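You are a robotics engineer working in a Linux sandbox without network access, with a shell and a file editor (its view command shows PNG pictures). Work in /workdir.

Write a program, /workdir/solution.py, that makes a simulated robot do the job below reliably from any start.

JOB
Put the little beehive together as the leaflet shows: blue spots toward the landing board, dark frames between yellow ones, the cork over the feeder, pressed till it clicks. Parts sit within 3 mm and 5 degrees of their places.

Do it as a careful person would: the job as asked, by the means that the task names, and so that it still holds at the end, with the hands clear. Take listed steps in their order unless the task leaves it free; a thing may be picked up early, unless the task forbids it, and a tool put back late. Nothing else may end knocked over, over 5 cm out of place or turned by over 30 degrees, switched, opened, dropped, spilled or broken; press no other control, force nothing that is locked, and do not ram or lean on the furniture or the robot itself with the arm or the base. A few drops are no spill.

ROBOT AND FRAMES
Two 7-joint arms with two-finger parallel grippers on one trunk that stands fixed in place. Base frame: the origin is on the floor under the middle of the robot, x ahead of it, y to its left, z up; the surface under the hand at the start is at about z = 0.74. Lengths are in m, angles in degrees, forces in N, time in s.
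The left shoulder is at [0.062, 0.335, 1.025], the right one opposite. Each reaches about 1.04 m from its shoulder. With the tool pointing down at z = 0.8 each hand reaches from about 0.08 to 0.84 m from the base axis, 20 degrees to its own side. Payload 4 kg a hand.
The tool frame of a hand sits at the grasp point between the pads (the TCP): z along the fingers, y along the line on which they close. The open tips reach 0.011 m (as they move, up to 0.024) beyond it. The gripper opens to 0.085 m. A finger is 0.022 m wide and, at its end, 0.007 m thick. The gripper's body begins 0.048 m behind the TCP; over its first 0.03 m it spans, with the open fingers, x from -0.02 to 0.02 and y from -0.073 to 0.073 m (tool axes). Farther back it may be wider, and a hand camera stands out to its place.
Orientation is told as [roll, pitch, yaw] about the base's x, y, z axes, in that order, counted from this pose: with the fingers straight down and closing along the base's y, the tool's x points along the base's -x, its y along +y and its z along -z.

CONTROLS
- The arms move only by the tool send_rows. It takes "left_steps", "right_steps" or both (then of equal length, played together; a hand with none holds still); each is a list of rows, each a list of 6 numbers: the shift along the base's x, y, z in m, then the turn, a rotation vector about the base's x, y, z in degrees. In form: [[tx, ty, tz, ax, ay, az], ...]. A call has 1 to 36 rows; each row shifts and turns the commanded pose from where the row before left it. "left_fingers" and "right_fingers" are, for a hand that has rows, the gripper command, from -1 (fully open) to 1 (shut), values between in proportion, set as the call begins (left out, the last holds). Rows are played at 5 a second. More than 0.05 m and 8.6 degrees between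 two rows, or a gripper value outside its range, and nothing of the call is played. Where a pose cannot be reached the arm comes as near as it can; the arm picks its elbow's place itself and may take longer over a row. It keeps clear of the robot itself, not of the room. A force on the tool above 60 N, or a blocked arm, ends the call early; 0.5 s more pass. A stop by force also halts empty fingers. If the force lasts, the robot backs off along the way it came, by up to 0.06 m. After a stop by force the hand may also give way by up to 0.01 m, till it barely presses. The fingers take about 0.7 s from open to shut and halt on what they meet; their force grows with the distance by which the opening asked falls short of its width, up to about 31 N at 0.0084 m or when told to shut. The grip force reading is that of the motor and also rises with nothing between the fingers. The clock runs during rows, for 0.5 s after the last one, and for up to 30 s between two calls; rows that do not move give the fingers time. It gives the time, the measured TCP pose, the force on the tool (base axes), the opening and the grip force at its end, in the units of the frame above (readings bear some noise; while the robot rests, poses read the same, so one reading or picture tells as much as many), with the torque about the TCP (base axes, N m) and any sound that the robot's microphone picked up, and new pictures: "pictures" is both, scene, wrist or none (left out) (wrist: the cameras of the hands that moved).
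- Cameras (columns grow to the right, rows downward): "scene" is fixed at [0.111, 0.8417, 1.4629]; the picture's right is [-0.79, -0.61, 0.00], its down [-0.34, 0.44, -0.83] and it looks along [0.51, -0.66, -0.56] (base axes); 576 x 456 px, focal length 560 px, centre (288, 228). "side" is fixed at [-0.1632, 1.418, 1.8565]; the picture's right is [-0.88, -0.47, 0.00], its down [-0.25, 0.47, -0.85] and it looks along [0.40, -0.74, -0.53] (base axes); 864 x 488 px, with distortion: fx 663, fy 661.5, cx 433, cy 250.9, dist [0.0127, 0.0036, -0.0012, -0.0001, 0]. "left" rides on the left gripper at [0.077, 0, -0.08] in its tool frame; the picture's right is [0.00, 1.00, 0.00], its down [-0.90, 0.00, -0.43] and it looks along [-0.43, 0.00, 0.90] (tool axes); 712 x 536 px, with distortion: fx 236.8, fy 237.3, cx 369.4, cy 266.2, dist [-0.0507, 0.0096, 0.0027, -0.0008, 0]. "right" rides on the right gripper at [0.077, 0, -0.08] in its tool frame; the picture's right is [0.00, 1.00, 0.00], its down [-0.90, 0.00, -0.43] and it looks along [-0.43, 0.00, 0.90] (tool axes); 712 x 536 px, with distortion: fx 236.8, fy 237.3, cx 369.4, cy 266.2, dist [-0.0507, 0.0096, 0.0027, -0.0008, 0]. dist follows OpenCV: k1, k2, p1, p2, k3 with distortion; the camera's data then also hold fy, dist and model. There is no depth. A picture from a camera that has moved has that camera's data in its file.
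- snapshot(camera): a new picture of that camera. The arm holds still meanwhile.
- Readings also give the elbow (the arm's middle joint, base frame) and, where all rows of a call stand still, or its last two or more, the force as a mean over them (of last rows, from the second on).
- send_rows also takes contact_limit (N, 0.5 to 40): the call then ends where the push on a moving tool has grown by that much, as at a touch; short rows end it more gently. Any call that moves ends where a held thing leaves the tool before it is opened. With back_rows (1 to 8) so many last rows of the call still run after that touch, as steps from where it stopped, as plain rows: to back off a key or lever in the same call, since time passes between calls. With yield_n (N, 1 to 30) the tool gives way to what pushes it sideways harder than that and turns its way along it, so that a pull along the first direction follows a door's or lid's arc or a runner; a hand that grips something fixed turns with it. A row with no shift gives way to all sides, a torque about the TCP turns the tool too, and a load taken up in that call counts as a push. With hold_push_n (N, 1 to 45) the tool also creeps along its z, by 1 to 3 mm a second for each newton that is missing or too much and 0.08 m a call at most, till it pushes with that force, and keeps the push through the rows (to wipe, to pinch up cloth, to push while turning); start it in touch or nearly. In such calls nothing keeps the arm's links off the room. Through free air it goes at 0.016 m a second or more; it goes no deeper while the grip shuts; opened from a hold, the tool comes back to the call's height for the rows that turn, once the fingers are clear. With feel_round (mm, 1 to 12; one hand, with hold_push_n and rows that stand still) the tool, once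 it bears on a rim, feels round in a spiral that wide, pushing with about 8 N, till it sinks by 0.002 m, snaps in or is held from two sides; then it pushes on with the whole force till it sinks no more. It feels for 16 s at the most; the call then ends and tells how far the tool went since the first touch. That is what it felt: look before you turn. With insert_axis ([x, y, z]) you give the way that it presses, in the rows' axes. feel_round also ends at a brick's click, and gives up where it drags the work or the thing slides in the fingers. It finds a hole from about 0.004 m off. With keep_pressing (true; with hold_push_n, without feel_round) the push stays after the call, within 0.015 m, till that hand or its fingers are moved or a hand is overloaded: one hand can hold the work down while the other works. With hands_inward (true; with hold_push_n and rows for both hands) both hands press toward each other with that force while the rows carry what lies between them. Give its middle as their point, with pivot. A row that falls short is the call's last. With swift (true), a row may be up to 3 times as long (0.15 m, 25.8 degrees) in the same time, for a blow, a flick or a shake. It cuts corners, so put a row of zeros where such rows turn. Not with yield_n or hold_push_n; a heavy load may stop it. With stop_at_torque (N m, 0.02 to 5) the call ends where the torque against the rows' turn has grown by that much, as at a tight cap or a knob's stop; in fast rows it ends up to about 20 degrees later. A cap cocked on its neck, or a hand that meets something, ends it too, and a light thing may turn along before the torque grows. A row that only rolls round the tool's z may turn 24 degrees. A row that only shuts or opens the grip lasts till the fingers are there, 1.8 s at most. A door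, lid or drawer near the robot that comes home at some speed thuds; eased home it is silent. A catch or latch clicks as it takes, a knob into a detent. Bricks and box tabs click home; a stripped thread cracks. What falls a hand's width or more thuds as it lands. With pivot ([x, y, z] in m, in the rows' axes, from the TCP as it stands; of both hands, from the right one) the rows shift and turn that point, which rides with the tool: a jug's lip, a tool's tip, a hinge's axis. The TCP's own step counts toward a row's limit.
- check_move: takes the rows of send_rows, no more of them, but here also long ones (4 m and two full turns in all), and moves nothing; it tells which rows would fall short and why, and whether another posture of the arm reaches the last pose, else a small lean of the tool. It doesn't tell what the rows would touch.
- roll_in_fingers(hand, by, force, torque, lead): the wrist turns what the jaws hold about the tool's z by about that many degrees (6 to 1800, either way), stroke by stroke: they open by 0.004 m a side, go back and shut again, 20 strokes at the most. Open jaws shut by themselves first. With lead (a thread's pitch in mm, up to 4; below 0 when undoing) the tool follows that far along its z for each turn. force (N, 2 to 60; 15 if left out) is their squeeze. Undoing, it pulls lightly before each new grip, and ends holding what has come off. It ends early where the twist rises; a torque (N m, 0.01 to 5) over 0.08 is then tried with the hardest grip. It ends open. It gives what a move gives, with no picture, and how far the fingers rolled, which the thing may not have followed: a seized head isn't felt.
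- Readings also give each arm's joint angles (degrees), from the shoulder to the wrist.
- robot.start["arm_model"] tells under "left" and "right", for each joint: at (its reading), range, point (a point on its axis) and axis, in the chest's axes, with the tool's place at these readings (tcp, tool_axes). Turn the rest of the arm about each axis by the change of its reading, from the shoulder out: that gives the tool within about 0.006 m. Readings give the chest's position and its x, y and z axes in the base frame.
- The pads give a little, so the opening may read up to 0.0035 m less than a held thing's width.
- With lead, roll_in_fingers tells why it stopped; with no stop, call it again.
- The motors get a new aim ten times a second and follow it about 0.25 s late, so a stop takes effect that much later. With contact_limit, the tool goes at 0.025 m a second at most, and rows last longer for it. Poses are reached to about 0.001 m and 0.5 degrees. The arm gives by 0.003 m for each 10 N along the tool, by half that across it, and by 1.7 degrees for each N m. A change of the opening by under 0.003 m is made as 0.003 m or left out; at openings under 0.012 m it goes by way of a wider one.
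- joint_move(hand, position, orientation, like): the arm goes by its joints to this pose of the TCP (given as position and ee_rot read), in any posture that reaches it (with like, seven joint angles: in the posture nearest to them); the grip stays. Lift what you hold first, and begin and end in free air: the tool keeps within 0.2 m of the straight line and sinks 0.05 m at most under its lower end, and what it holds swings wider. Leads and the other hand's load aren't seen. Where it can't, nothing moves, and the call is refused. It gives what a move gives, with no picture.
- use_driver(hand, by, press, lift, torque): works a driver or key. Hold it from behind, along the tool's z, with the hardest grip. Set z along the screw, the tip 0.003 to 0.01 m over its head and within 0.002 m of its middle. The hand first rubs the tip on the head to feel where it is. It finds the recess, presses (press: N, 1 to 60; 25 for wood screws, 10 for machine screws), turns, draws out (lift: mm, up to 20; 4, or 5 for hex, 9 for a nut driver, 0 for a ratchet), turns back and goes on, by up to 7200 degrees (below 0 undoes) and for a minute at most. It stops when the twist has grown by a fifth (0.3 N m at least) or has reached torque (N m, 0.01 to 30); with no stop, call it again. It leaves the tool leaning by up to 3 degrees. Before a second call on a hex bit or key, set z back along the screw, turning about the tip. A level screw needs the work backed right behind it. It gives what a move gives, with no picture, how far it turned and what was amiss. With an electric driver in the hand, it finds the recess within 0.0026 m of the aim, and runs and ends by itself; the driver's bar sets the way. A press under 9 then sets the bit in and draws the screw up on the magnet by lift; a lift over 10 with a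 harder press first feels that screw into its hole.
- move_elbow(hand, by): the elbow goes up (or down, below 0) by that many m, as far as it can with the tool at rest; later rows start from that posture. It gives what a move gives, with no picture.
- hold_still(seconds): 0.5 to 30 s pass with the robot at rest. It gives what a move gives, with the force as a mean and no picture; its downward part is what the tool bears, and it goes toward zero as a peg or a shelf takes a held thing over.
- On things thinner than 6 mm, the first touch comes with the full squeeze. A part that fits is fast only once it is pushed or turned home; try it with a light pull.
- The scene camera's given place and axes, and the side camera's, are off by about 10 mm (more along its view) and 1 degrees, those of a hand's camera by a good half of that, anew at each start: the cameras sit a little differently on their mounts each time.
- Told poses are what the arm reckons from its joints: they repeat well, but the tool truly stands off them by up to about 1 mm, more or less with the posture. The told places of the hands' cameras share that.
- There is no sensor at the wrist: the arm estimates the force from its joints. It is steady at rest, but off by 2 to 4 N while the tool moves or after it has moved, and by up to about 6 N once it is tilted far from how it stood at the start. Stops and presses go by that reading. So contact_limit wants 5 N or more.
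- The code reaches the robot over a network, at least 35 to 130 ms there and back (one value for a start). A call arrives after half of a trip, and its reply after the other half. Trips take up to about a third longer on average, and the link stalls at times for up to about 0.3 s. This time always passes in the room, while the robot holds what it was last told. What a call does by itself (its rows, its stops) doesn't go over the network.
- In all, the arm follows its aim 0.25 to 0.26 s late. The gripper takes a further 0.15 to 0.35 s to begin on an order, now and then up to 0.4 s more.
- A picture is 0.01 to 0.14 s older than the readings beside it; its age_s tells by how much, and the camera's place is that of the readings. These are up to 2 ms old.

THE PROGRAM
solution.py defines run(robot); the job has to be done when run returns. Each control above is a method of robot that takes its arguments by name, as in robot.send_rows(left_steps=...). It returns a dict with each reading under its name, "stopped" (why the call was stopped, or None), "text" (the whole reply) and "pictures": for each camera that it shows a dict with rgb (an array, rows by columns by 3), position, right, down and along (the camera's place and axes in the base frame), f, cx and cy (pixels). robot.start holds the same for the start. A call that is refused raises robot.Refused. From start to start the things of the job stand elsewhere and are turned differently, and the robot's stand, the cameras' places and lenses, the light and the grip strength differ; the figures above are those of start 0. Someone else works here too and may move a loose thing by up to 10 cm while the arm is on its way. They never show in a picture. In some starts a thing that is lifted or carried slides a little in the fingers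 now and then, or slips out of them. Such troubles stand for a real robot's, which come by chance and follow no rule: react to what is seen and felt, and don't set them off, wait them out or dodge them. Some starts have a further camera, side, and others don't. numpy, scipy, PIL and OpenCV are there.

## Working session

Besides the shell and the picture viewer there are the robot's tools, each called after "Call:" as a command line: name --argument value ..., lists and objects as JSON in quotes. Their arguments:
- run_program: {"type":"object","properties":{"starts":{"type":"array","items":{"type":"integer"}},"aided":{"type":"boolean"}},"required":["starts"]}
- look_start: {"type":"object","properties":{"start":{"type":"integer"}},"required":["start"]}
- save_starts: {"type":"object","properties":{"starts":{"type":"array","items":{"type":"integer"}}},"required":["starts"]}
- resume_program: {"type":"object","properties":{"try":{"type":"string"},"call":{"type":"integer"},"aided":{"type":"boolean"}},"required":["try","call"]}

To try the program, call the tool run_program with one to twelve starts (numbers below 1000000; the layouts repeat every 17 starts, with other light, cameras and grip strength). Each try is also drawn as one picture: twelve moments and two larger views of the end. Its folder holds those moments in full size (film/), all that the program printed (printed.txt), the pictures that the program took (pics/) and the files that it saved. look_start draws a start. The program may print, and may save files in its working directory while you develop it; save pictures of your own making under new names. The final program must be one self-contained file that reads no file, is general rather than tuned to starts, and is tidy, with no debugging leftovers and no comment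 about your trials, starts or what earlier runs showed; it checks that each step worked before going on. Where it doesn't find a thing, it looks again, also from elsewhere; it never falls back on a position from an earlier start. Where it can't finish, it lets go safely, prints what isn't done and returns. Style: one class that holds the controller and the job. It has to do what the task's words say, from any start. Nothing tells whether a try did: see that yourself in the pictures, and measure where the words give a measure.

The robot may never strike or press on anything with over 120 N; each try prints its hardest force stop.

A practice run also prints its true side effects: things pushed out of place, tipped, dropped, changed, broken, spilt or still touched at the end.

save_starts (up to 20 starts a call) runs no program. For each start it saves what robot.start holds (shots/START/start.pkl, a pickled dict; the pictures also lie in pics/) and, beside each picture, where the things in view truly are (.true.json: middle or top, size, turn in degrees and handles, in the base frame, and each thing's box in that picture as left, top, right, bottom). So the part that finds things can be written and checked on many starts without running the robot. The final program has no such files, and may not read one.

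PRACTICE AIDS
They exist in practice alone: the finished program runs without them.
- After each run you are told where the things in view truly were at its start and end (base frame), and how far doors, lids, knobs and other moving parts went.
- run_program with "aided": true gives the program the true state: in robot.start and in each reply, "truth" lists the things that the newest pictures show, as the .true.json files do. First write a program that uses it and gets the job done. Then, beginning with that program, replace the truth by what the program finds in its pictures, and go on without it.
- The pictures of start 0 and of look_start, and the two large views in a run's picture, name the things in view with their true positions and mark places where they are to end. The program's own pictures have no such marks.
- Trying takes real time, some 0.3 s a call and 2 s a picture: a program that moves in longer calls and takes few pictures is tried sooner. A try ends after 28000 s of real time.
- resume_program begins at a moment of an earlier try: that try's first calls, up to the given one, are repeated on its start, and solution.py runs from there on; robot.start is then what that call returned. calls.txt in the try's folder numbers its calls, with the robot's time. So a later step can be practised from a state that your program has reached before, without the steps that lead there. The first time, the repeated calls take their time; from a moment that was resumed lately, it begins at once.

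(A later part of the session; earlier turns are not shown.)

View /workdir/pics/sheet.png

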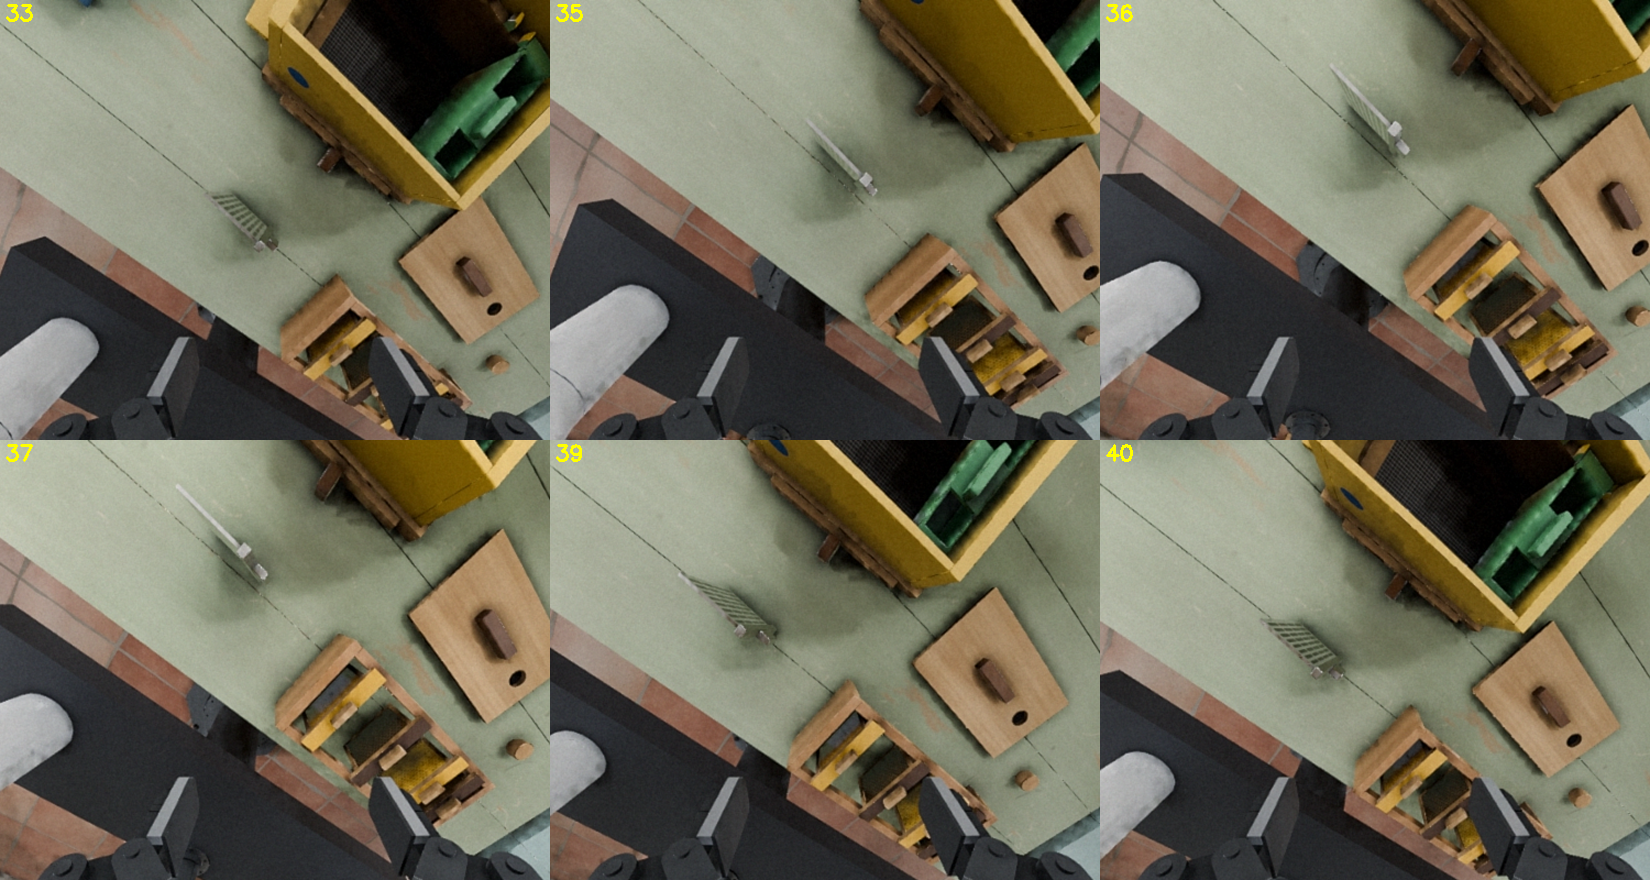

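```bash
cd /workdir && ls && wc -l src/*.py && cat src/a_head.py
```

```text
__pycache__
build.sh
clouds.pkl
dev.py
devrun.py
e1.py
e2.py
e3.py
e4.py
e5.py
e6.py
e7.py
ed.py
err.txt
fits.pkl
hive.py
inj.json
inj_count
kin.py
kit.py
lay.py
layouts.txt
lg.sh
lib0.py
m1.py
m2.pkl
m2.py
m3.py
m4.py
m5.pkl
m5.py
meas.py
o1.txt
o2.txt
pics
probe.py
res.json
runs
same.pkl
sh2.py
sh3.py
sheet.py
shots
sm.sh
sol_drop.py
sol_full.py
sol_inj.py
sol_res.py
solution.py
src
src_bak1
src_bak2
src_bak3
src_bak4
src_bak5
start0
t3.py
t4.py
t5.py
t6.py
t7.py
t8.py
t9.py
t_bias.py
t_blue.py
t_catch.py
t_chk.py
t_col.py
t_col2.py
t_comb.py
t_cork.py
t_drag.py
t_drag2.py
t_fake.py
t_find.py
t_g.py
t_held.py
t_lay.py
t_over.py
t_over2.py
t_plan.py
t_rack.py
t_rep.py
t_res.py
t_resc.py
t_ring.py
t_room.py
t_same.py
t_slides.py
t_st.py
t_st2.py
t_study.py
t_tr.py
t_unused.py
t_v.py
t_why.py
t_z.py
v.png
   370 src/a_head.py
   480 src/b_vision.py
   151 src/c_move.py
   133 src/d_look.py
   228 src/e_handle.py
    70 src/f_room.py
   375 src/g_lost.py
   224 src/h_job.py
     4 src/z_tail.py
  2035 total
"""Put the little beehive together with two arms and their hand cameras.

The parts are known as sets of blocks and edges. They are found by colour and
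measured by their edges, on the table and in the fingers. Poses are 4 x 4
matrices. A hand's frame has its origin at the TCP and, with the fingers
pointing down, the axes of the base.
"""
from functools import cache
from itertools import product
from types import SimpleNamespace as Record

import cv2
import numpy as np
from scipy.ndimage import binary_fill_holes, distance_transform_edt
from scipy.optimize import least_squares
from scipy.spatial import KDTree
from scipy.spatial.transform import Rotation

MM = 0.001
TABLE_HEIGHT = 0.74
HANDS = ('left', 'right')
SHOULDERS = {'left': np.array([0.06, 0.335, 1.025]), 'right': np.array([0.06, -0.335, 1.025])}
UPPER_ARM, FOREARM, WRIST_TO_TCP = 0.4208, 0.3144, 0.3095
FULL_OPENING = 0.085
EASY_JOINTS = np.array([(-60, -20, -1, 42, -50, 35, -100), (65, 80, 1, 125, 50, 95, 100)])
JOINT_LIMITS = np.array([(-90, -45, -2, 20, -100, 15, -155), (80, 100, 2, 142, 100, 113, 155)])
STILL = [0.0] * 6
MAP_CORNER, MAP_CELL, MAP_SIZE = np.array([0.1, -0.8]), 0.002, (500, 850)
NEAR_ROWS = 225

# Middle and tolerance of log(red / green), log(blue / green) and log(brightness),
# all counted from the colour of the table top.
COLOURS = {
    'table': ((0.00, 0.00, -0.15), (0.05, 0.07, 0.60)),
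    'wood': ((0.26, -0.13, -0.15), (0.09, 0.09, 0.35)),
    'cream': ((0.19, -0.28, 0.12), (0.07, 0.15, 0.25)),
    'yellow': ((0.28, -0.60, -0.05), (0.10, 0.35, 0.35)),
    'brown': ((0.29, -0.02, -0.65), (0.15, 0.17, 0.60)),
    'green': ((-0.60, -0.28, -0.70), (0.42, 0.25, 1.40)),
    'metal': ((0.07, 0.13, 0.05), (0.06, 0.07, 0.55)),
    'mesh': ((0.03, 0.17, -0.58), (0.07, 0.07, 0.35)),
    'black': ((0.20, -0.10, -2.20), (0.60, 0.60, 1.20)),
}


def pose_of(x=0.0, y=0.0, z=0.0, roll=0.0, pitch=0.0, yaw=0.0):
    pose = np.eye(4)
    pose[:3, :3] = Rotation.from_euler('xyz', [roll, pitch, yaw], degrees=True).as_matrix()
    pose[:3, 3] = x, y, z
    return pose


def numbers_of(pose):
    """x, y, z, roll, pitch and yaw: the reverse of pose_of."""
    return np.r_[pose[:3, 3], Rotation.from_matrix(pose[:3, :3]).as_euler('xyz', degrees=True)]


def nudge(step):
    """The pose for a shift and a rotation vector in radians."""
    pose = pose_of(*step[:3])
    pose[:3, :3] = Rotation.from_rotvec(step[3:]).as_matrix()
    return pose


def step_of(pose):
    """The reverse of nudge."""
    return np.r_[pose[:3, 3], Rotation.from_matrix(pose[:3, :3]).as_rotvec()]


def nudged(pose, pivot, step):
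    """The pose after a step that is told in the frame of the pivot."""
    return pivot @ nudge(step) @ inverse(pivot) @ pose


def yaw_of(pose):
    return np.degrees(np.arctan2(pose[1, 0], pose[0, 0]))


def level(pose, height):
    return pose_of(pose[0, 3], pose[1, 3], height, yaw=yaw_of(pose))


def wrapped(degrees):
    return (degrees + 180) % 360 - 180


def shifted(pose, offset):
    moved = pose.copy()
    moved[:3, 3] += offset
    return moved


def raised(pose, height):
    return shifted(pose, [0, 0, height])


def backed(pose, distance):
    """A hand's pose, drawn back along its fingers."""
    return pose @ pose_of(z=distance)


def tilt(pose):
    return np.degrees(np.arccos(np.clip(pose[2, 2], -1, 1)))


def inverse(pose):
    return np.linalg.inv(pose)


def carry(pose, points):
    """Points of a frame, told in the frame that its pose is given in."""
    return points @ pose[:3, :3].T + pose[:3, 3]


def apart(one, other):
    """Distance in m and angle in degrees between two poses."""
    turn = Rotation.from_matrix(one[:3, :3].T @ other[:3, :3]).magnitude()
    return np.linalg.norm(one[:3, 3] - other[:3, 3]), np.degrees(turn)


def grid(*axes):
    return np.stack(np.meshgrid(*axes, indexing='ij'), -1).reshape(-1, len(axes))


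def inside(points, boxes, margin=0.0):
    """For each point and each box (low and high end on each axis): is it within?"""
    points = points[:, None]
    return ((points > boxes[..., 0] - margin) & (points < boxes[..., 1] + margin)).all(-1)


def hidden(points, eye, boxes):
    """Which points have one of the boxes between them and the eye?"""
    way = eye - points
    way = np.where(abs(way) < 1e-9, 1e-9, way)[:, None]
    low = (boxes[..., 0] + 0.4 * MM - points[:, None]) / way
    high = (boxes[..., 1] - 0.4 * MM - points[:, None]) / way
    enter, leave = np.minimum(low, high).max(-1), np.maximum(low, high).min(-1)
    return ((leave > np.maximum(enter, 0)) & (enter < 1)).any(1)


def shell(boxes, spacing):
    """Points all over the faces of the boxes."""
    found = []
    for box in boxes:
        points = grid(*(np.linspace(low, high, int((high - low) / spacing) + 2) for low, high in box))
        found.append(points[~inside(points, box[None], -1e-6)[:, 0]])
    return np.concatenate(found)


def outline(x0, x1, y0, y1, z):
    return [(x0, y0, z), (x1, y0, z), (x1, y1, z), (x0, y1, z), (x0, y0, z)]


def skirt(x, y0, y1, z0, z1):
    """The lower and the upright edges of a block."""
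    return [outline(-x, x, y0, y1, z0)] + [[(side * x, y, z0), (side * x, y, z1)] for side in (-1, 1) for y in (y0, y1)]


def circle(x, radius, z, count=24):
    return [(x + radius * np.cos(a), radius * np.sin(a), z) for a in np.linspace(0, 2 * np.pi, count + 1)]


def walls(outer_x, outer_y, inner_x, inner_y, z0, z1, colour):
    return [(-outer_x, outer_x, -outer_y, -inner_y, z0, z1, colour),
            (-outer_x, outer_x, inner_y, outer_y, z0, z1, colour),
            (-outer_x, -inner_x, -inner_y, inner_y, z0, z1, colour),
            (inner_x, outer_x, -inner_y, inner_y, z0, z1, colour)]


def traced(lines):
    """Points along chains of corners, and the direction at each."""
    points, tangents = [], []
    for line in lines:
        for start, end in zip(np.array(line) * MM, np.array(line[1:]) * MM):
            length = np.linalg.norm(end - start)
            count = max(1, 20 // len(line), int(length / (3.5 * MM)))
            points.append(start + np.outer(np.arange(count) + 0.5, end - start) / count)
            tangents += [(end - start) / length] * count
    tangents = np.array(tangents)
    return Record(points=np.concatenate(points), tangents=tangents, lengthwise=abs(tangents[:, 0]) > 0.7)


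def shape(blocks, lines, low_lines=(), holds=(), turns=(0,)):
    """A part's model from measures in mm.

    blocks: x0, x1, y0, y1, z0, z1 and the colour from above.
    lines: chains of corners along the sharp edges that show from above.
    low_lines: its other edges.
    holds: x, y, height of the finger tips, yaw, width, opening and cost.
    turns: the yaws that leave it looking the same.
    """
    boxes = np.array([block[:6] for block in blocks], float).reshape(-1, 3, 2) * MM
    spots, colours, weights = [], [], []
    for box, block in zip(boxes, blocks):
        if block[6] is None:
            continue
        counts = np.clip((box[:2, 1] - box[:2, 0]) / (7 * MM), 1, 12).astype(int)
        sides = [low + (high - low) * (np.arange(n) + 0.5) / n for (low, high), n in zip(box, counts)]
        top = grid(*sides, [box[2, 1]])
        top = top[~hidden(top, np.array([0, 0, 100.0]), boxes)]
        spots.append(top)
        colours += [block[6]] * len(top)
        weights += [1 / np.sqrt(len(top))] * len(top) if len(top) else []
    (x0, y0), (x1, y1) = boxes[:, :2, 0].min(0) - 5 * MM, boxes[:, :2, 1].max(0) + 5 * MM
    rim = grid(np.linspace(x0, x1, 9), np.linspace(y0, y1, 9), [spots[0][0, 2]])
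    rim = rim[np.isin(rim[:, 0], (x0, x1)) | np.isin(rim[:, 1], (y0, y1))]
    return Record(boxes=boxes, rim=rim, edges=traced(lines), all_edges=traced([*lines, *low_lines]),
                  spots=np.concatenate(spots), colours=np.array(colours), weights=np.array(weights) / sum(weights),
                  shell=shell(boxes, 12 * MM), middle=(boxes[..., 0].min(0) + boxes[..., 1].max(0)) / 2,
                  holds=holds, turns=turns)


def insert(half, colour, tab_colour, lower, openings=(), marks=()):
    """A thing that hangs by the ends of its top bar; z counts from the bar's underside."""
    thick, wide, depth = lower
    ends = [[(-x, side * y, z), (x, side * y, z)]
            for x, y, z in ((2, 57, 8), (2, 15.9, 22), (2.5, 16.3, 8.5)) for side in (-1, 1)]
    return shape([(-half, half, -57, 57, 0, 8.5, colour), (-4, 4, -16, 16, 8.5, 22, tab_colour),
                  (-thick, thick, -wide, wide, -depth, 0, None)],
                 [outline(-half, half, -57, 57, 8.5), outline(-3.9, 3.9, -15.7, 15.7, 22), *ends, *openings],
                 [*skirt(half, -57, 57, 0, 8.5), *skirt(3.9, -16, 16, 8.5, 22),
                  *skirt(thick, -wide, wide, -depth, 0), *marks],
                 [(0, 0, 10, 90, 8, 26, 0), (0, 0, 10, 90, 8, 16, 2)], (0, 180))


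COMB = [[(x, -40, 0), (x, -40, -62), (x, 40, -62), (x, 40, 0)] for x in (-9, 9)]
SHAPES = {
    'floor': shape(
        [(-111, 111, -70, 70, 14, 27, 'wood'), (-92, 92, -51, 51, 27, 32, 'wood'),
         (-75, 75, -38, 38, 30, 32.5, 'mesh'), (-148, -111, -45, 45, 21, 27, 'cream'),
         (-111, -78, -70, 70, 0, 15, None), (78, 111, -70, 70, 0, 15, None), (-78, 78, 58, 70, 0, 15, None)],
        [outline(-111, 111, -70, 70, 27), outline(-74.8, 74.8, -37.8, 37.8, 32.5),
         [(-111, -45, 27), (-148, -45, 27), (-148, 45, 27), (-111, 45, 27)]],
        holds=[(-5, 0, 33.5, yaw, 30, 30, 0) for yaw in (0, 90)]),
    'slide': shape(
        [(-75, 75, -70, 56, 0, 6.5, 'metal'), (-82, 82, -78, -70, 0, 18, 'wood'),
         (-7, 7, -104, -78, 0, 23.5, 'brown')],
        [[(-75, -64, 6.5), (-75, 48, 6.5)], [(75, -64, 6.5), (75, 48, 6.5)], [(-66, 56, 6.5), (66, 56, 6.5)],
         outline(-81.8, 81.8, -77.9, -70.2, 17.8), outline(-6.5, 6.5, -103.5, -78.5, 23.5)],
        skirt(81.8, -77.9, -70.2, 0, 17.8),
        [(0, -92.5, 4, 90, 14, 36, 0)]),
    'body': shape(
        walls(105, 64, 93, 58, 0, 103, 'cream')
        + [(-93, 93, -58, -52, 0, 74, None), (-93, 93, 52, 58, 0, 74, None)],
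        [outline(-104.9, 104.9, -63.9, 63.9, 103), outline(-93.1, 93.1, -58.1, 58.1, 103)],
        skirt(105, -64, 64, 0, 103),
        [(0, y, 85, 0, 6, 30, 0) for y in (-61, 61)] + [(x, 0, 74, 90, 12, 36, 1) for x in (-99, 99)]),
    'rack': shape(
        [(-136, 136, y, y + 12, 64, 76, 'wood') for y in (-64, 52)]
        + [(x, x + 12, -64, 64, 0, 76, 'wood') for x in (-148, 136)]
        + [(x, x + 18, -30, 30, 0, 4, None) for x in (-136, 118)],
        [outline(-147.8, 147.8, -63.9, 63.9, 76), outline(-136.1, 136.1, -52.2, 52.2, 76)], turns=(0, 180)),
    'feeder': insert(16, 'green', 'green', (15, 49.5, 66), [outline(-13, 13, y, y + 27.6, 8.5) for y in (18, -45.6)]),
    'excluder': insert(5, 'metal', 'metal', (2, 50.5, 66)),
    'honey frame': insert(10, 'yellow', 'wood', (9.5, 46, 68), marks=COMB),
    'brood frame': insert(10, 'brown', 'wood', (9.5, 46, 68), marks=COMB),
    'cover': shape(
        [(-105, 105, -64, 64, 6, 14, 'wood'), (-92, 92, -57, 57, 0, 6, None),
         (-44, 24, -8, 8, 14, 30, 'brown'), (64, 80, -8, 8, 12, 14.5, 'black')],
        [outline(-105, 105, -64, 64, 14), circle(72, 12, 14), outline(-44, 23.7, -7.5, 7.5, 30)],
        [*skirt(105, -64, 64, 6, 14), outline(-92, 92, -57, 57, 0), circle(72, 12, 0)],
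        [(0, 0, 16, 0, 16, 40, 0), (-10, 0, 16, 90, 68, 85, 3)]),
    'cork': shape(
        [(-13.5, 13.5, -7, 7, 8, 23.3, 'wood'), (-7, 7, -13.5, 13.5, 8, 23.3, 'wood'),
         (-10.5, 10.5, -10.5, 10.5, 8, 23.3, None), (-8, 8, -8, 8, 0, 8, None)],
        [circle(0, 14.8, 23.2), circle(0, 14.9, 8.3)],
        [circle(0, 11, 0)],
        [(0, 0, 11, yaw, 30, 50, 0) for yaw in range(0, 180, 30)], tuple(range(0, 360, 30))),
    'roof': shape(
        walls(113.5, 72.5, 105.5, 64.5, 0, 36, None) + [(x, x + 8.5, -64.5, 64.5, 16, 36, None) for x in (-105.5, 97)]
        + [(-118, 118, -78, 78, 36, 38, None), (-118, 118, -60, 60, 38, 43, 'metal'),
           (-118, 118, -40, 40, 43, 49, 'metal'), (-118, 118, -22, 22, 49, 54.5, None),
           (-116, 116, -9, 9, 54.5, 75, 'brown')],
        [[(-118, -10, 58), (-118, -78.2, 37.6), (118, -78.2, 37.6), (118, -10, 58)],
         [(-118, 10, 58), (-118, 78.2, 37.6), (118, 78.2, 37.6), (118, 10, 58)],
         outline(-115.4, 115.4, -7.6, 7.6, 75)],
        [*skirt(113.5, -72.5, 72.5, 0, 36), outline(-105.5, 105.5, -64.5, 64.5, 0)],
        [(0, 0, 61, 0, 18, 42, 0)], (0, 180)),
}


def tip_depth(gap):
    """How far the finger tips reach beyond the TCP."""
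    return 0.024 - 0.013 * ((gap - 0.013) / 0.072) ** 2


def hand_boxes(gap):
    """The gripper at an opening; the last three are the wrist and what it carries."""
    half, tip = gap / 2 / MM, -tip_depth(gap) / MM
    knuckle = 53 + half / 2
    side = [(-11, 11, half, half + 7.5, tip, tip + 14), (-11, 11, half, half + 10, tip + 14, tip + 37),
            (-15, 15, half, half + 22, tip + 27, tip + 50),
            (-20, 20, half, (half + 22 + knuckle) / 2, tip + 40, 50), (-20, 20, 0, knuckle, 40, 80)]
    other_side = [(x0, x1, -y1, -y0, z0, z1) for x0, x1, y0, y1, z0, z1 in side]
    wrist = [(-38, 54, -40, 40, 70, 130), (-46, 46, -46, 46, 130, 300), (-90, -38, -24, 24, 72, 130)]
    return np.array(side + other_side + wrist, float).reshape(-1, 3, 2) * MM


@cache
def hand_shell(gap):
    return shell(hand_boxes(gap), 9 * MM)


def posture(hand, poses):
    """The arm's joint angles for each pose, with the elbow straight above the line from shoulder to wrist."""
    poses = np.reshape(poses, (-1, 4, 4))
    side = 1 if hand == 'left' else -1
    reach = poses[:, :3, 3] + WRIST_TO_TCP * poses[:, :3, 2] - SHOULDERS[hand]
    heading = np.arctan2(reach[:, 1], reach[:, 0])
    bend = ((reach ** 2).sum(1) - UPPER_ARM ** 2 - FOREARM ** 2) / (2 * UPPER_ARM * FOREARM)
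    elbow = np.arccos(np.clip(bend, -1, 1))
    shoulder = (np.arctan2(np.hypot(reach[:, 0], reach[:, 1]), reach[:, 2])
                - np.arctan2(FOREARM * np.sin(elbow), UPPER_ARM + FOREARM * np.cos(elbow)))
    forearm = Rotation.from_euler('ZY', np.c_[heading, shoulder + elbow]).inv().as_matrix()
    wrist = forearm @ poses[:, :3, :3] * [1, -1, -1]
    return np.degrees(np.c_[-side * heading, shoulder, 0 * heading, elbow,
                            side * np.arctan2(wrist[:, 1, 2], wrist[:, 0, 2]), np.arccos(wrist[:, 2, 2]),
                            side * np.arctan2(wrist[:, 2, 1], -wrist[:, 2, 0])])


def strain(hand, poses):
    """0 for poses that the arm takes with ease, more near its limits and infinite beyond them."""
    joints = posture(hand, poses)
    over = np.maximum((EASY_JOINTS[0] - joints) / (EASY_JOINTS[0] - JOINT_LIMITS[0]),
                      (joints - EASY_JOINTS[1]) / (JOINT_LIMITS[1] - EASY_JOINTS[1])).clip(0)
    return np.where(over.max(1) < 1, 6 * (over ** 2).sum(1), np.inf)


def between(start, end, stride):
    """Poses from one set of six numbers to another, at most a stride apart and easing in and out."""
    change = end - start
    count = int(np.ceil(max(np.linalg.norm(change[:3]) / stride, np.linalg.norm(change[3:]) / (180 * stride))))
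    shares = np.r_[(np.arange(count) + 0.5) / max(count, 1), 1] if count > 1 else [1]
    return [pose_of(*(start + share * change)) for share in shares]


def cells(points):
    """Row and column in the map of the table."""
    found = np.round((points[..., :2] - MAP_CORNER) / MAP_CELL).astype(int).clip(0, np.array(MAP_SIZE) - 1)
    return found[..., 0], found[..., 1]


def map_points(height):
    """The middles of the map's cells, row by row."""
    return grid(*(corner + MAP_CELL * np.arange(size) for corner, size in zip(MAP_CORNER, MAP_SIZE)), [height])


def distances_to(marked):
    """A map of how far it is to the nearest of the marked cells."""
    return cv2.distanceTransform((~marked).astype(np.uint8), cv2.DIST_L2, 5) * MAP_CELL


def project(picture, points):
    """Pixels of points given in the base frame, and which of them are in the picture."""
    local = (points - picture.eye[:3, 3]) @ picture.eye[:3, :3]
    x, y = local[:, :2].T / np.maximum(local[:, 2], MM)
    lens = picture.lens
    k1, k2, p1, p2 = lens['dist'][:4]
    square = np.minimum(x * x + y * y, 6)
    scale = 1 + k1 * square + k2 * square ** 2
    u = lens['f'] * (x * scale + 2 * p1 * x * y + p2 * (square + 2 * x * x)) + lens['cx']
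    v = lens['fy'] * (y * scale + p1 * (square + 2 * y * y) + 2 * p2 * x * y) + lens['cy']
    rows, columns = lens['rgb'].shape[:2]
    within = (local[:, 2] > 0.02) & (square < 3.6) & (u > 6) & (u < columns - 7) & (v > 6) & (v < rows - 7)
    return np.c_[u, v], within


def sample(image, pixels):
    pixels = pixels.astype(np.float32)
    return cv2.remap(image, pixels[..., 0], pixels[..., 1], cv2.INTER_LINEAR)
```

```bash
cd /workdir && cat src/h_job.py src/z_tail.py
```

```text
    # The job

    def way_in(self, step):
        return self.passage(step.name, self.poses[step.base] @ step.place, step.entry)

    def misfit(self, step, pose):
        """The distance and the angle by which a pose is off a step's place."""
        place = self.poses[step.base] @ step.place
        distance, angle = min((apart(pose, place @ pose_of(yaw=turn)) for turn in shape_of(step.name).turns),
                              key=lambda offs: offs[1])
        return distance, tilt(pose) / 2 if step.name == 'cork' else angle

    def fetch(self, step):
        """Take a step's part, by way of a stopover where no one grip does for the whole way."""
        name, end = step.name, self.way_in(step)
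        direct = self.plan(name, self.way_out(name), end).cost
        if direct > 7:
            stopover = self.stopover(name, end)
            if stopover.cost + 4 < direct:
                self.set_aside(name, stopover.place)
            elif np.isinf(direct):
                self.set_upright(name)
                self.settle()
        self.take(name, self.way_in(step))

    def line_up(self, step):
        """Bring the held part to where it goes in. Returns its place."""
        hand, turn = self.load.hand, self.easiest(self.way_in(step))
        self.observe(hand, step.base, self.holding_at(self.way_in(step)[2] @ turn))
        hover = self.holding_at(self.way_in(step)[2] @ turn)
        if apart(self.hand_pose(hand), hover)[0] > 8 * MM:
            self.go(hand, hover)
            self.look(hand, step.base)
        place, entry, _ = self.way_in(step) @ turn
        self.move(hand, self.holding_at(entry), 0.012)
        return place

    def push_in(self, step, place):
        """Push the held slide into its slot; a short way first, to see that it neither sags nor pushes the floor."""
        hand, floor = self.load.hand, self.poses['floor']
        if self.has_slid():
            self.regrip()
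            self.move(hand, self.holding_at(place @ pose_of(*step.entry)))
        entry = self.hand_pose(hand)
        self.feel(hand, self.holding_at(place @ pose_of(0, -0.105, 2.5 * MM)), 12)
        self.look(hand, 'floor')
        if apart(floor, self.poses['floor'])[0] < 8 * MM and not self.has_slid():
            place = self.poses['floor'] @ step.place
            self.feel(hand, self.holding_at(place @ pose_of(0, 3 * MM, 1.5 * MM)), 12, 3 * MM)
        if apart(self.poses[step.name], place)[0] > 7 * MM:
            self.move(hand, entry, 0.008)
            raise Trouble('the slide does not go in')

    def seat(self, step, place):
        """Lower the held part onto its place."""
        hand, entry = self.load.hand, self.hand_pose(self.load.hand)
        if self.lower(place) > 8 * MM:
            self.move(hand, entry, 0.008)
            raise Trouble(f'the {step.name} does not sink home', step.name)

    def press_cork(self):
        """Press the cork with shut fingers until it clicks. Returns the hand that did."""
        top = carry(self.poses['cork'], np.array([0, 0, shape_of('cork').boxes[:, 2].max()]))
        options = []
        for hand, yaw, lean in product(HANDS, range(0, 360, 30), (0, 8, 16)):
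            at = backed(pose_of(*top, 0, lean, yaw), tip_depth(0))
            distance, angle = apart(self.hand_pose(hand), at)
            options.append((strain(hand, raised(at, HOVER))[0] + lean / 6 + 2 * distance + angle / 200, hand, at))
        _, hand, at = min(options, key=lambda option: option[0])
        self.go(hand, raised(at, HOVER), 0)
        self.feel(hand, raised(at, -2 * MM))
        for force in (26, 34, 42):
            if 'snap' not in self.heard:
                self.send(hand, [STILL] * 7, hold_push_n=force, insert_axis=[0, 0, -1])
        self.move(hand, raised(at, HOVER), 0.012)
        if 'snap' not in self.heard:
            raise Trouble('the cork does not click', 'cork')
        return hand

    def sits(self, pictures, step, allowed):
        """Whether some pictures show a part within a distance of its place. If so, its pose is noted."""
        name = step.name
        guesses = [self.poses[name] @ pose_of(y=-out * MM) for out in ((0, 9, 18) if name == 'slide' else (0,))]
        fit = max((self.compare(pictures, name, guess, SEATED) for guess in guesses), key=lambda fit: fit.grade)
        distance, angle = self.misfit(step, fit.pose)
        perched = name in HIDING_PARTS and tilt(fit.pose) > 1
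        reversed_ = name == 'body' and sum(self.blue_end(picture, fit.pose) for picture in pictures) < -1.5
        if reversed_:
            self.poses[name] = self.poses[name] @ pose_of(yaw=180)
        if fit.grade < 0.5 or distance > allowed or angle > 4 or perched or reversed_:
            return False
        self.poses[name] = level(fit.pose, (self.poses[step.base] @ step.place)[2, 3])
        return True

    def check(self, hand, step):
        """Measure a part that was just left against what it was put on: from two sides, and in doubt from a third."""
        name, pictures = step.name, []
        wanted = [name] if name in HIDING_PARTS else [name, step.base]
        for at in self.vantages(hand, wanted, self.hand_pose(hand), self.gap(hand)):
            self.go(hand, at)
            pictures.append(self.photograph(hand))
            self.keep_track(pictures[-1], name)
            if len(pictures) > 1:
                self.poses[name] = nearest_turn(name, self.poses[step.base] @ step.place, self.poses[name])
                allowed = 3 * MM if self.measure_base(pictures, step.base) else 4 * MM if name in HIDING_PARTS else 0
                if self.sits(pictures, step, allowed):
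                    return pictures
        raise Trouble(f'the {name} is not in its place', name)

    def review(self, pictures):
        """Before the hive is closed: note what hangs in it and no longer seems to be in its place."""
        for step in STEPS:
            if step.name in INSERTS and step.name in self.hive and not self.sits(pictures, step, 3.5 * MM):
                self.hive.remove(step.name)
                self.strays.append(step.name)

    def is_home(self, step):
        distance, angle = self.misfit(step, self.poses[step.name])
        return not self.load and distance < (5.5 if step.name == 'cork' else 3) * MM and angle < 4

    def install(self, step):
        if not self.is_home(step):
            if not self.load:
                if step.name == 'slide':
                    self.make_room()
                self.fetch(step)
            hand, place = self.load.hand, self.line_up(step)
            self.heard = ''
            (self.push_in if step.name == 'slide' else self.seat)(step, place)
            self.release(place)
            if step.name != 'cork':
                pictures = self.check(hand, step)
                if set(INSERTS) - set(self.hive) == {step.name}:
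                    self.review(pictures)
        if step.name == 'cork':
            self.check(self.press_cork(), step)
        self.hive.append(step.name)

    def settle(self):
        """Find the parts that have strayed, and set them upright."""
        for _ in range(14):
            if not self.strays:
                return
            name = self.strays[0]
            if name in self.hive:
                self.find_hive()
            else:
                self.locate(name)
            if tilt(self.poses[name]) < 3 or any(other.name == name and self.is_home(other) for other in STEPS):
                self.poses[name] = level(self.poses[name], self.poses[name][2, 3])
                self.strays.remove(name)
            else:
                self.set_upright(name)
        raise Impasse('a part does not come upright')

    def find_hive(self):
        name = self.anchor()
        pictures = self.ring(self.poses[name][:3, 3], self.table + 0.35, 0.08, 4)
        fits = [fit for picture in pictures
                for fit in self.search(picture, name, self.poses[name][:3, 3], (0.25, 0.25), SOUGHT)[:1]]
        if not fits:
            raise Trouble('the hive is not where it was')
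        pose = max(fits, key=lambda fit: fit.grade * fit.seen).pose
        self.relocate(name, nearest_turn(name, level(pose, self.poses[name][2, 3]), self.poses[name]))

    def draw_back(self):
        """Lift the hands that are low."""
        for hand in HANDS:
            if self.hand_pose(hand)[2, 3] < 1.0:
                self.follow(hand, self.line_to(hand, raised(self.hand_pose(hand), 0.05), 0.012))

    def attempt(self, step):
        """Do a step. After trouble, take stock and do it anew; a part that is still held gets one more try as it is."""
        held_before = None
        for troubles in range(MOST_TROUBLES + 1):
            try:
                if troubles:
                    self.draw_back()
                if self.load and (self.load is held_before or self.strays or self.load.name != step.name):
                    self.put_back()
                held_before = self.load
                self.settle()
                return self.install(step)
            except self.mishaps as trouble:
                print(trouble)
                if getattr(trouble, 'part', None) not in (None, *self.strays):
                    self.strays.insert(0, trouble.part)
        raise Impasse(f'the {step.name} cannot be put in its place')

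    def let_go(self):
        """Lower the held part until it rests on something, and open the fingers."""
        name, hand = self.load.name, self.load.hand
        self.feel(hand, raised(self.hand_pose(hand), -self.clearance(name) - 6 * MM), 5)
        self.release(self.poses[name])

    def clear_away(self):
        """Leave what is held, and take the hands out of the way."""
        for troubles, leave_load in enumerate((self.put_back, self.put_back, self.let_go, self.let_go)):
            try:
                if troubles:
                    self.draw_back()
                if self.load:
                    leave_load()
                for hand in HANDS:
                    self.park(hand)
                return
            except self.mishaps as trouble:
                print(trouble)

    def steps_left(self):
        return [step for step in STEPS if step.name not in self.hive]

    def assemble(self):
        try:
            self.survey()
            for _ in range(2 * len(STEPS)):
                if self.steps_left():
                    self.attempt(self.steps_left()[0])
        except (Impasse, *self.mishaps) as trouble:
            print(trouble)
        self.clear_away()
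        if self.steps_left():
            print('not done:', ', '.join(step.name for step in self.steps_left()))


def run(robot):
    HiveBuilder(robot).assemble()
```

```bash
cd /workdir && cat src/e_handle.py
```

```text
    # Choosing how to handle a part

    def passage(self, name, pose, entry=(0, 0, 0)):
        """A part's poses from a place out into the free air."""
        entry = shifted(pose, pose[:3, :3] @ entry)
        points = carry(entry, shape_of(name).shell)
        rise = (self.ground([name], BERTH)[cells(points)] - points[:, 2]).max() + BERTH
        return np.array([pose, entry, raised(entry, max(rise, 0) + 2 * MM)])

    def escape(self, name):
        """The shift in its own frame that brings a part out from under other things, if there is one."""
        pose, reach = self.poses[name], 0.15 if name == 'slide' else 0.03 if name in SMALL_PARTS else MM
        ground = self.table + self.part_heights(set(self.poses) - {name}, -2 * MM) - 6 * MM
        for distance, bearing in product(np.arange(0, reach, 3 * MM), np.arange(0, 360, 22.5)):
            direction = (level(pose, 0) @ pose_of(yaw=bearing))[:3, 0]
            if self.clear([shifted(pose, distance * direction)], shape_of(name).shell, ground):
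                return list((distance + 6 * MM * (distance > 0)) * direction @ pose[:3, :3])
        return None

    def way_out(self, name):
        return self.passage(name, self.poses[name], self.escape(name) or (0, 0, 0))

    @staticmethod
    def strains(grips, passages):
        """For each passage, hand and grip: the worst strain on the arm."""
        poses = passages[:, :, None] @ np.array([grip.at for grip in grips])
        return np.stack([strain(hand, poses).reshape(poses.shape[:3]).max(1) for hand in HANDS], 1)

    def costs(self, name, grips, passage, taking):
        """For each hand and grip: the cost of taking or leaving a part by a passage; infinite if it can't be done."""
        tight, roomy = self.ground([name], -1.5 * MM), self.ground([name], 5 * MM)
        costs = self.strains(grips, passage[None])[0]
        for k in np.flatnonzero(np.isfinite(costs).any(0)):
            poses = [*passage @ grips[k].at, backed(passage[0] @ grips[k].at, HOVER)]
            bulk = hand_shell(grips[k].opening if taking else grips[k].width + PLAY)
            costs[:, k] += np.inf if not self.clear(poses, bulk, tight) else 0 if self.clear(poses, bulk, roomy) else 2
        return costs

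    def plan(self, name, start, end):
        """The cheapest hand and grip for taking a part from one passage to another."""
        grips, turns = grips_of(name), [pose_of(yaw=turn) for turn in shape_of(name).turns]
        costs = np.array([self.costs(name, grips, end @ turn, False) + apart(start[0], end[0] @ turn)[1] / 200
                          for turn in turns])
        costs = costs + self.costs(name, grips, start, True) + [grip.cost for grip in grips]
        _, hand, grip = np.unravel_index(costs.argmin(), costs.shape)
        return Record(cost=costs.min(), hand=HANDS[hand], grip=grips[grip])

    def rack_vacancies(self, name):
        taken = [pose[:3, 3] for other, pose in self.poses.items() if other != name and other != 'rack']
        return [place for place in self.rack_places if np.linalg.norm(taken - place[:3, 3], axis=1).min() > 0.035]

    def room_for(self, name, reserved=False):
        """A map of how far it is to the other parts, to the table's edge and to ground that is reserved."""
        return distances_to(~self.bare_table | (self.part_heights(set(self.poses) - {name}) > 0) | reserved)

    def free_places(self, name, margin, reserved=False):
        """Poses on the table at which a part would stand clear of the others."""
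        room = self.room_for(name, reserved)
        middles, places = grid(np.arange(0.3, 0.8, 0.02), np.arange(-0.6, 0.75, 0.02)), []
        for yaw in range(0, 360 // len(shape_of(name).turns), 15):
            footprint = carry(pose_of(yaw=yaw), self.footprint(name))[:, :2]
            margins = room[cells(middles[:, None] + footprint)].min(1)
            places += [pose_of(x, y, self.table, yaw=yaw) for x, y in middles[margins > margin]]
        return places

    @staticmethod
    def footprint(name):
        """Points all over the ground that an upright part covers, in its own frame."""
        return np.concatenate([grid(*(np.linspace(low, high, int((high - low) / 0.02) + 2) for low, high in box), [0])
                               for box in shape_of(name).boxes[:, :2]])

    def stopover(self, name, end, reserved=False):
        """The best free place for a part on its way to a passage, with the cost of both moves."""
        start, grips = self.way_out(name), grips_of(name)
        places = (self.rack_vacancies(name) if name in INSERTS
                  else self.free_places(name, 0.045 if name == 'cork' else 0.025, reserved))
        if not places:
            return Record(cost=np.inf)
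        there = self.strains(grips, np.array([[place, raised(place, 0.08)] for place in places]))
        there += [grip.cost for grip in grips]
        ends = self.strains(grips, np.array([end @ pose_of(yaw=turn) for turn in shape_of(name).turns])).min(0)
        ways = np.array([apart(place, start[0])[0] / 0.2 for place in places])
        rough = (there + self.strains(grips, start[None])).min((1, 2)) + (there + ends).min((1, 2)) + ways
        options = []
        for k in np.argsort(rough)[:6]:
            passage = self.passage(name, places[k])
            cost = self.plan(name, start, passage).cost + self.plan(name, passage, end).cost + ways[k]
            options.append(Record(cost=cost, place=places[k]))
        return min(options, key=lambda option: option.cost)

    # Taking and leaving

    def aim_for(self, name, end):
        """Bring the open fingers over a part, for a grip that also serves at the end of its way."""
        for _ in range(3):
            expected = self.poses[name]
            plan = self.plan(name, self.way_out(name), end)
            if np.isinf(plan.cost):
                raise Trouble(f'there is no grip for the {name}', name)
            hand, grip = plan.hand, plan.grip
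            self.observe(hand, name, backed(expected @ grip.at, HOVER), grip.opening)
            hover = backed(self.poses[name] @ grip.at, HOVER)
            if apart(expected, self.poses[name])[0] < 0.012 and apart(self.hand_pose(hand), hover)[0] > 0.012:
                self.go(hand, hover)
                self.look(hand, name)
            if apart(expected, self.poses[name])[0] < 0.012:
                return hand, grip
        raise Trouble(f'the {name} does not stay put', name)

    def reach_for(self, name, hand, grip):
        """Bring the open fingers down onto a part."""
        goal = self.poses[name] @ grip.at
        self.move(hand, backed(goal, HOVER - 0.01), 0.012)
        self.feel(hand, goal)
        if apart(self.hand_pose(hand), goal)[0] > 3 * MM:
            self.move(hand, backed(goal, HOVER))
            raise Trouble(f'the fingers met something at the {name}', name)

    def lift(self, name, hand, grip):
        """Grip a part from where the hand hovers, and draw it out into the free air."""
        self.reach_for(name, hand, grip)
        self.fingers(hand, 0)
        if abs(self.gap(hand) - grip.width) > 4 * MM or self.gap(hand) < 2 * MM:
            self.fingers(hand, grip.opening)
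            self.move(hand, backed(self.hand_pose(hand), HOVER))
            raise Trouble(f'the fingers missed the {name}', name)
        self.note_load(hand, name, inverse(grip.at))
        start, freed, above = self.way_out(name) @ grip.at
        if apart(start, freed)[0] > MM:
            self.move(hand, freed, 0.005)
        self.move(hand, above, 0.012)

    def take(self, name, end):
        self.lift(name, *self.aim_for(name, end))

    def holding_at(self, pose):
        """The hand's pose that puts the held part at a pose."""
        return pose @ inverse(self.load.grip)

    def held_grip(self):
        return Record(at=inverse(self.load.grip), width=round(self.load.width, 3))

    def easiest(self, passage):
        """Of the turns that leave the held part looking the same, the best for a passage."""
        name, hand = self.load.name, self.load.hand

        def cost(turn):
            swing = apart(self.hand_pose(hand), self.holding_at(passage[0] @ turn))[1]
            effort = self.costs(name, [self.held_grip()], passage @ turn, False)[HANDS.index(hand), 0]
            return min(effort, 99) + swing / 200

        return min((pose_of(yaw=turn) for turn in shape_of(name).turns), key=cost)

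    def thread(self, place):
        """Bring the held excluder's lower edge between the rails. It only just fits, so it goes in turned."""
        hand, entry, within = self.load.hand, self.poses['excluder'], raised(place, 52 * MM)
        for aside, turn in product((0, -20 * MM, 20 * MM), (30, -30, 18, -18)):
            turned = within @ pose_of(aside, yaw=turn)
            way = [self.holding_at(pose) for pose in (level(turned, entry[2, 3]), turned)]
            blocked = self.within_parts(carry(turned, shape_of('excluder').shell), 3 * MM, ['excluder'])
            if not blocked.any() and np.isfinite(strain(hand, way)).all():
                self.move(hand, way[0], 0.012)
                self.feel(hand, way[1], 5)
                if apart(self.hand_pose(hand), way[1])[0] > 4 * MM:
                    self.move(hand, way[0], 0.012)
                self.move(hand, self.holding_at(level(place, self.poses['excluder'][2, 3])), 0.01)
                return

    def lower(self, place):
        """Lower the held part, stepping aside where it catches. Returns how far above a place it comes to rest."""
        name, hand = self.load.name, self.load.hand
        if name == 'excluder':
            self.thread(place)
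        enough = (2 if name in HIDING_PARTS else 2.8) * MM
        aim, lowest, trials = place, np.inf, []
        for trials_left in range(len(SIDESTEPS) + 6, -1, -1):
            self.feel(hand, self.holding_at(raised(aim, -3 * MM)), 5, 1.25 * MM)
            high = self.poses[name][2, 3] - place[2, 3]
            if high < lowest - 2 * MM:
                lowest, trials = high, [aim @ sidestep for sidestep in SIDESTEPS] + [aim]
            if high < enough or not trials or not trials_left:
                return high
            aim = trials.pop(0)
            self.move(hand, self.holding_at(raised(aim, high + 2.5 * MM)))

    def has_slid(self):
        return apart(self.load.grip, self.load.taken)[0] > MM

    def regrip(self):
        """Lay the held part on the table just beneath it, and grip it anew."""
        load = self.load
        at = level(self.poses[load.name], self.table) @ inverse(load.taken)
        self.feel(load.hand, raised(self.hand_pose(load.hand), -0.016), 5, 1.5 * MM)
        self.load = None
        self.fingers(load.hand, load.width + PLAY)
        self.move(load.hand, at)
        self.load, load.grip = load, load.taken
        self.fingers(load.hand, 0)
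        self.note_load(load.hand, load.name, load.taken)

    def release(self, place):
        load, self.load = self.load, None
        self.poses[load.name] = place
        self.fingers(load.hand, load.width + PLAY)
        self.move(load.hand, backed(self.hand_pose(load.hand), HOVER), 0.012)

    def put_down(self, place):
        """Leave the held part at a free place: in the rack, or on the table."""
        name, hand = self.load.name, self.load.hand
        self.go(hand, self.holding_at(self.passage(name, place)[2]))
        self.look(hand, 'rack')
        above = self.holding_at(self.passage(name, place)[2])
        if apart(above, self.hand_pose(hand))[0] > 2 * MM:
            self.move(hand, above, 0.012)
        if any(apart(place, slot)[0] < MM for slot in self.rack_places):
            high = self.lower(place)
        else:
            self.feel(hand, self.holding_at(raised(place, -6 * MM)), 5, 1.5 * MM)
            high = self.poses[name][2, 3] - place[2, 3]
        if high > 16 * MM:
            self.move(hand, above, 0.012)
            raise Trouble(f'the place for the {name} is not free')
        self.release(place)

    def set_aside(self, name, place):
        self.take(name, self.passage(name, place))
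        self.put_down(place @ self.easiest(self.passage(name, place)))
```

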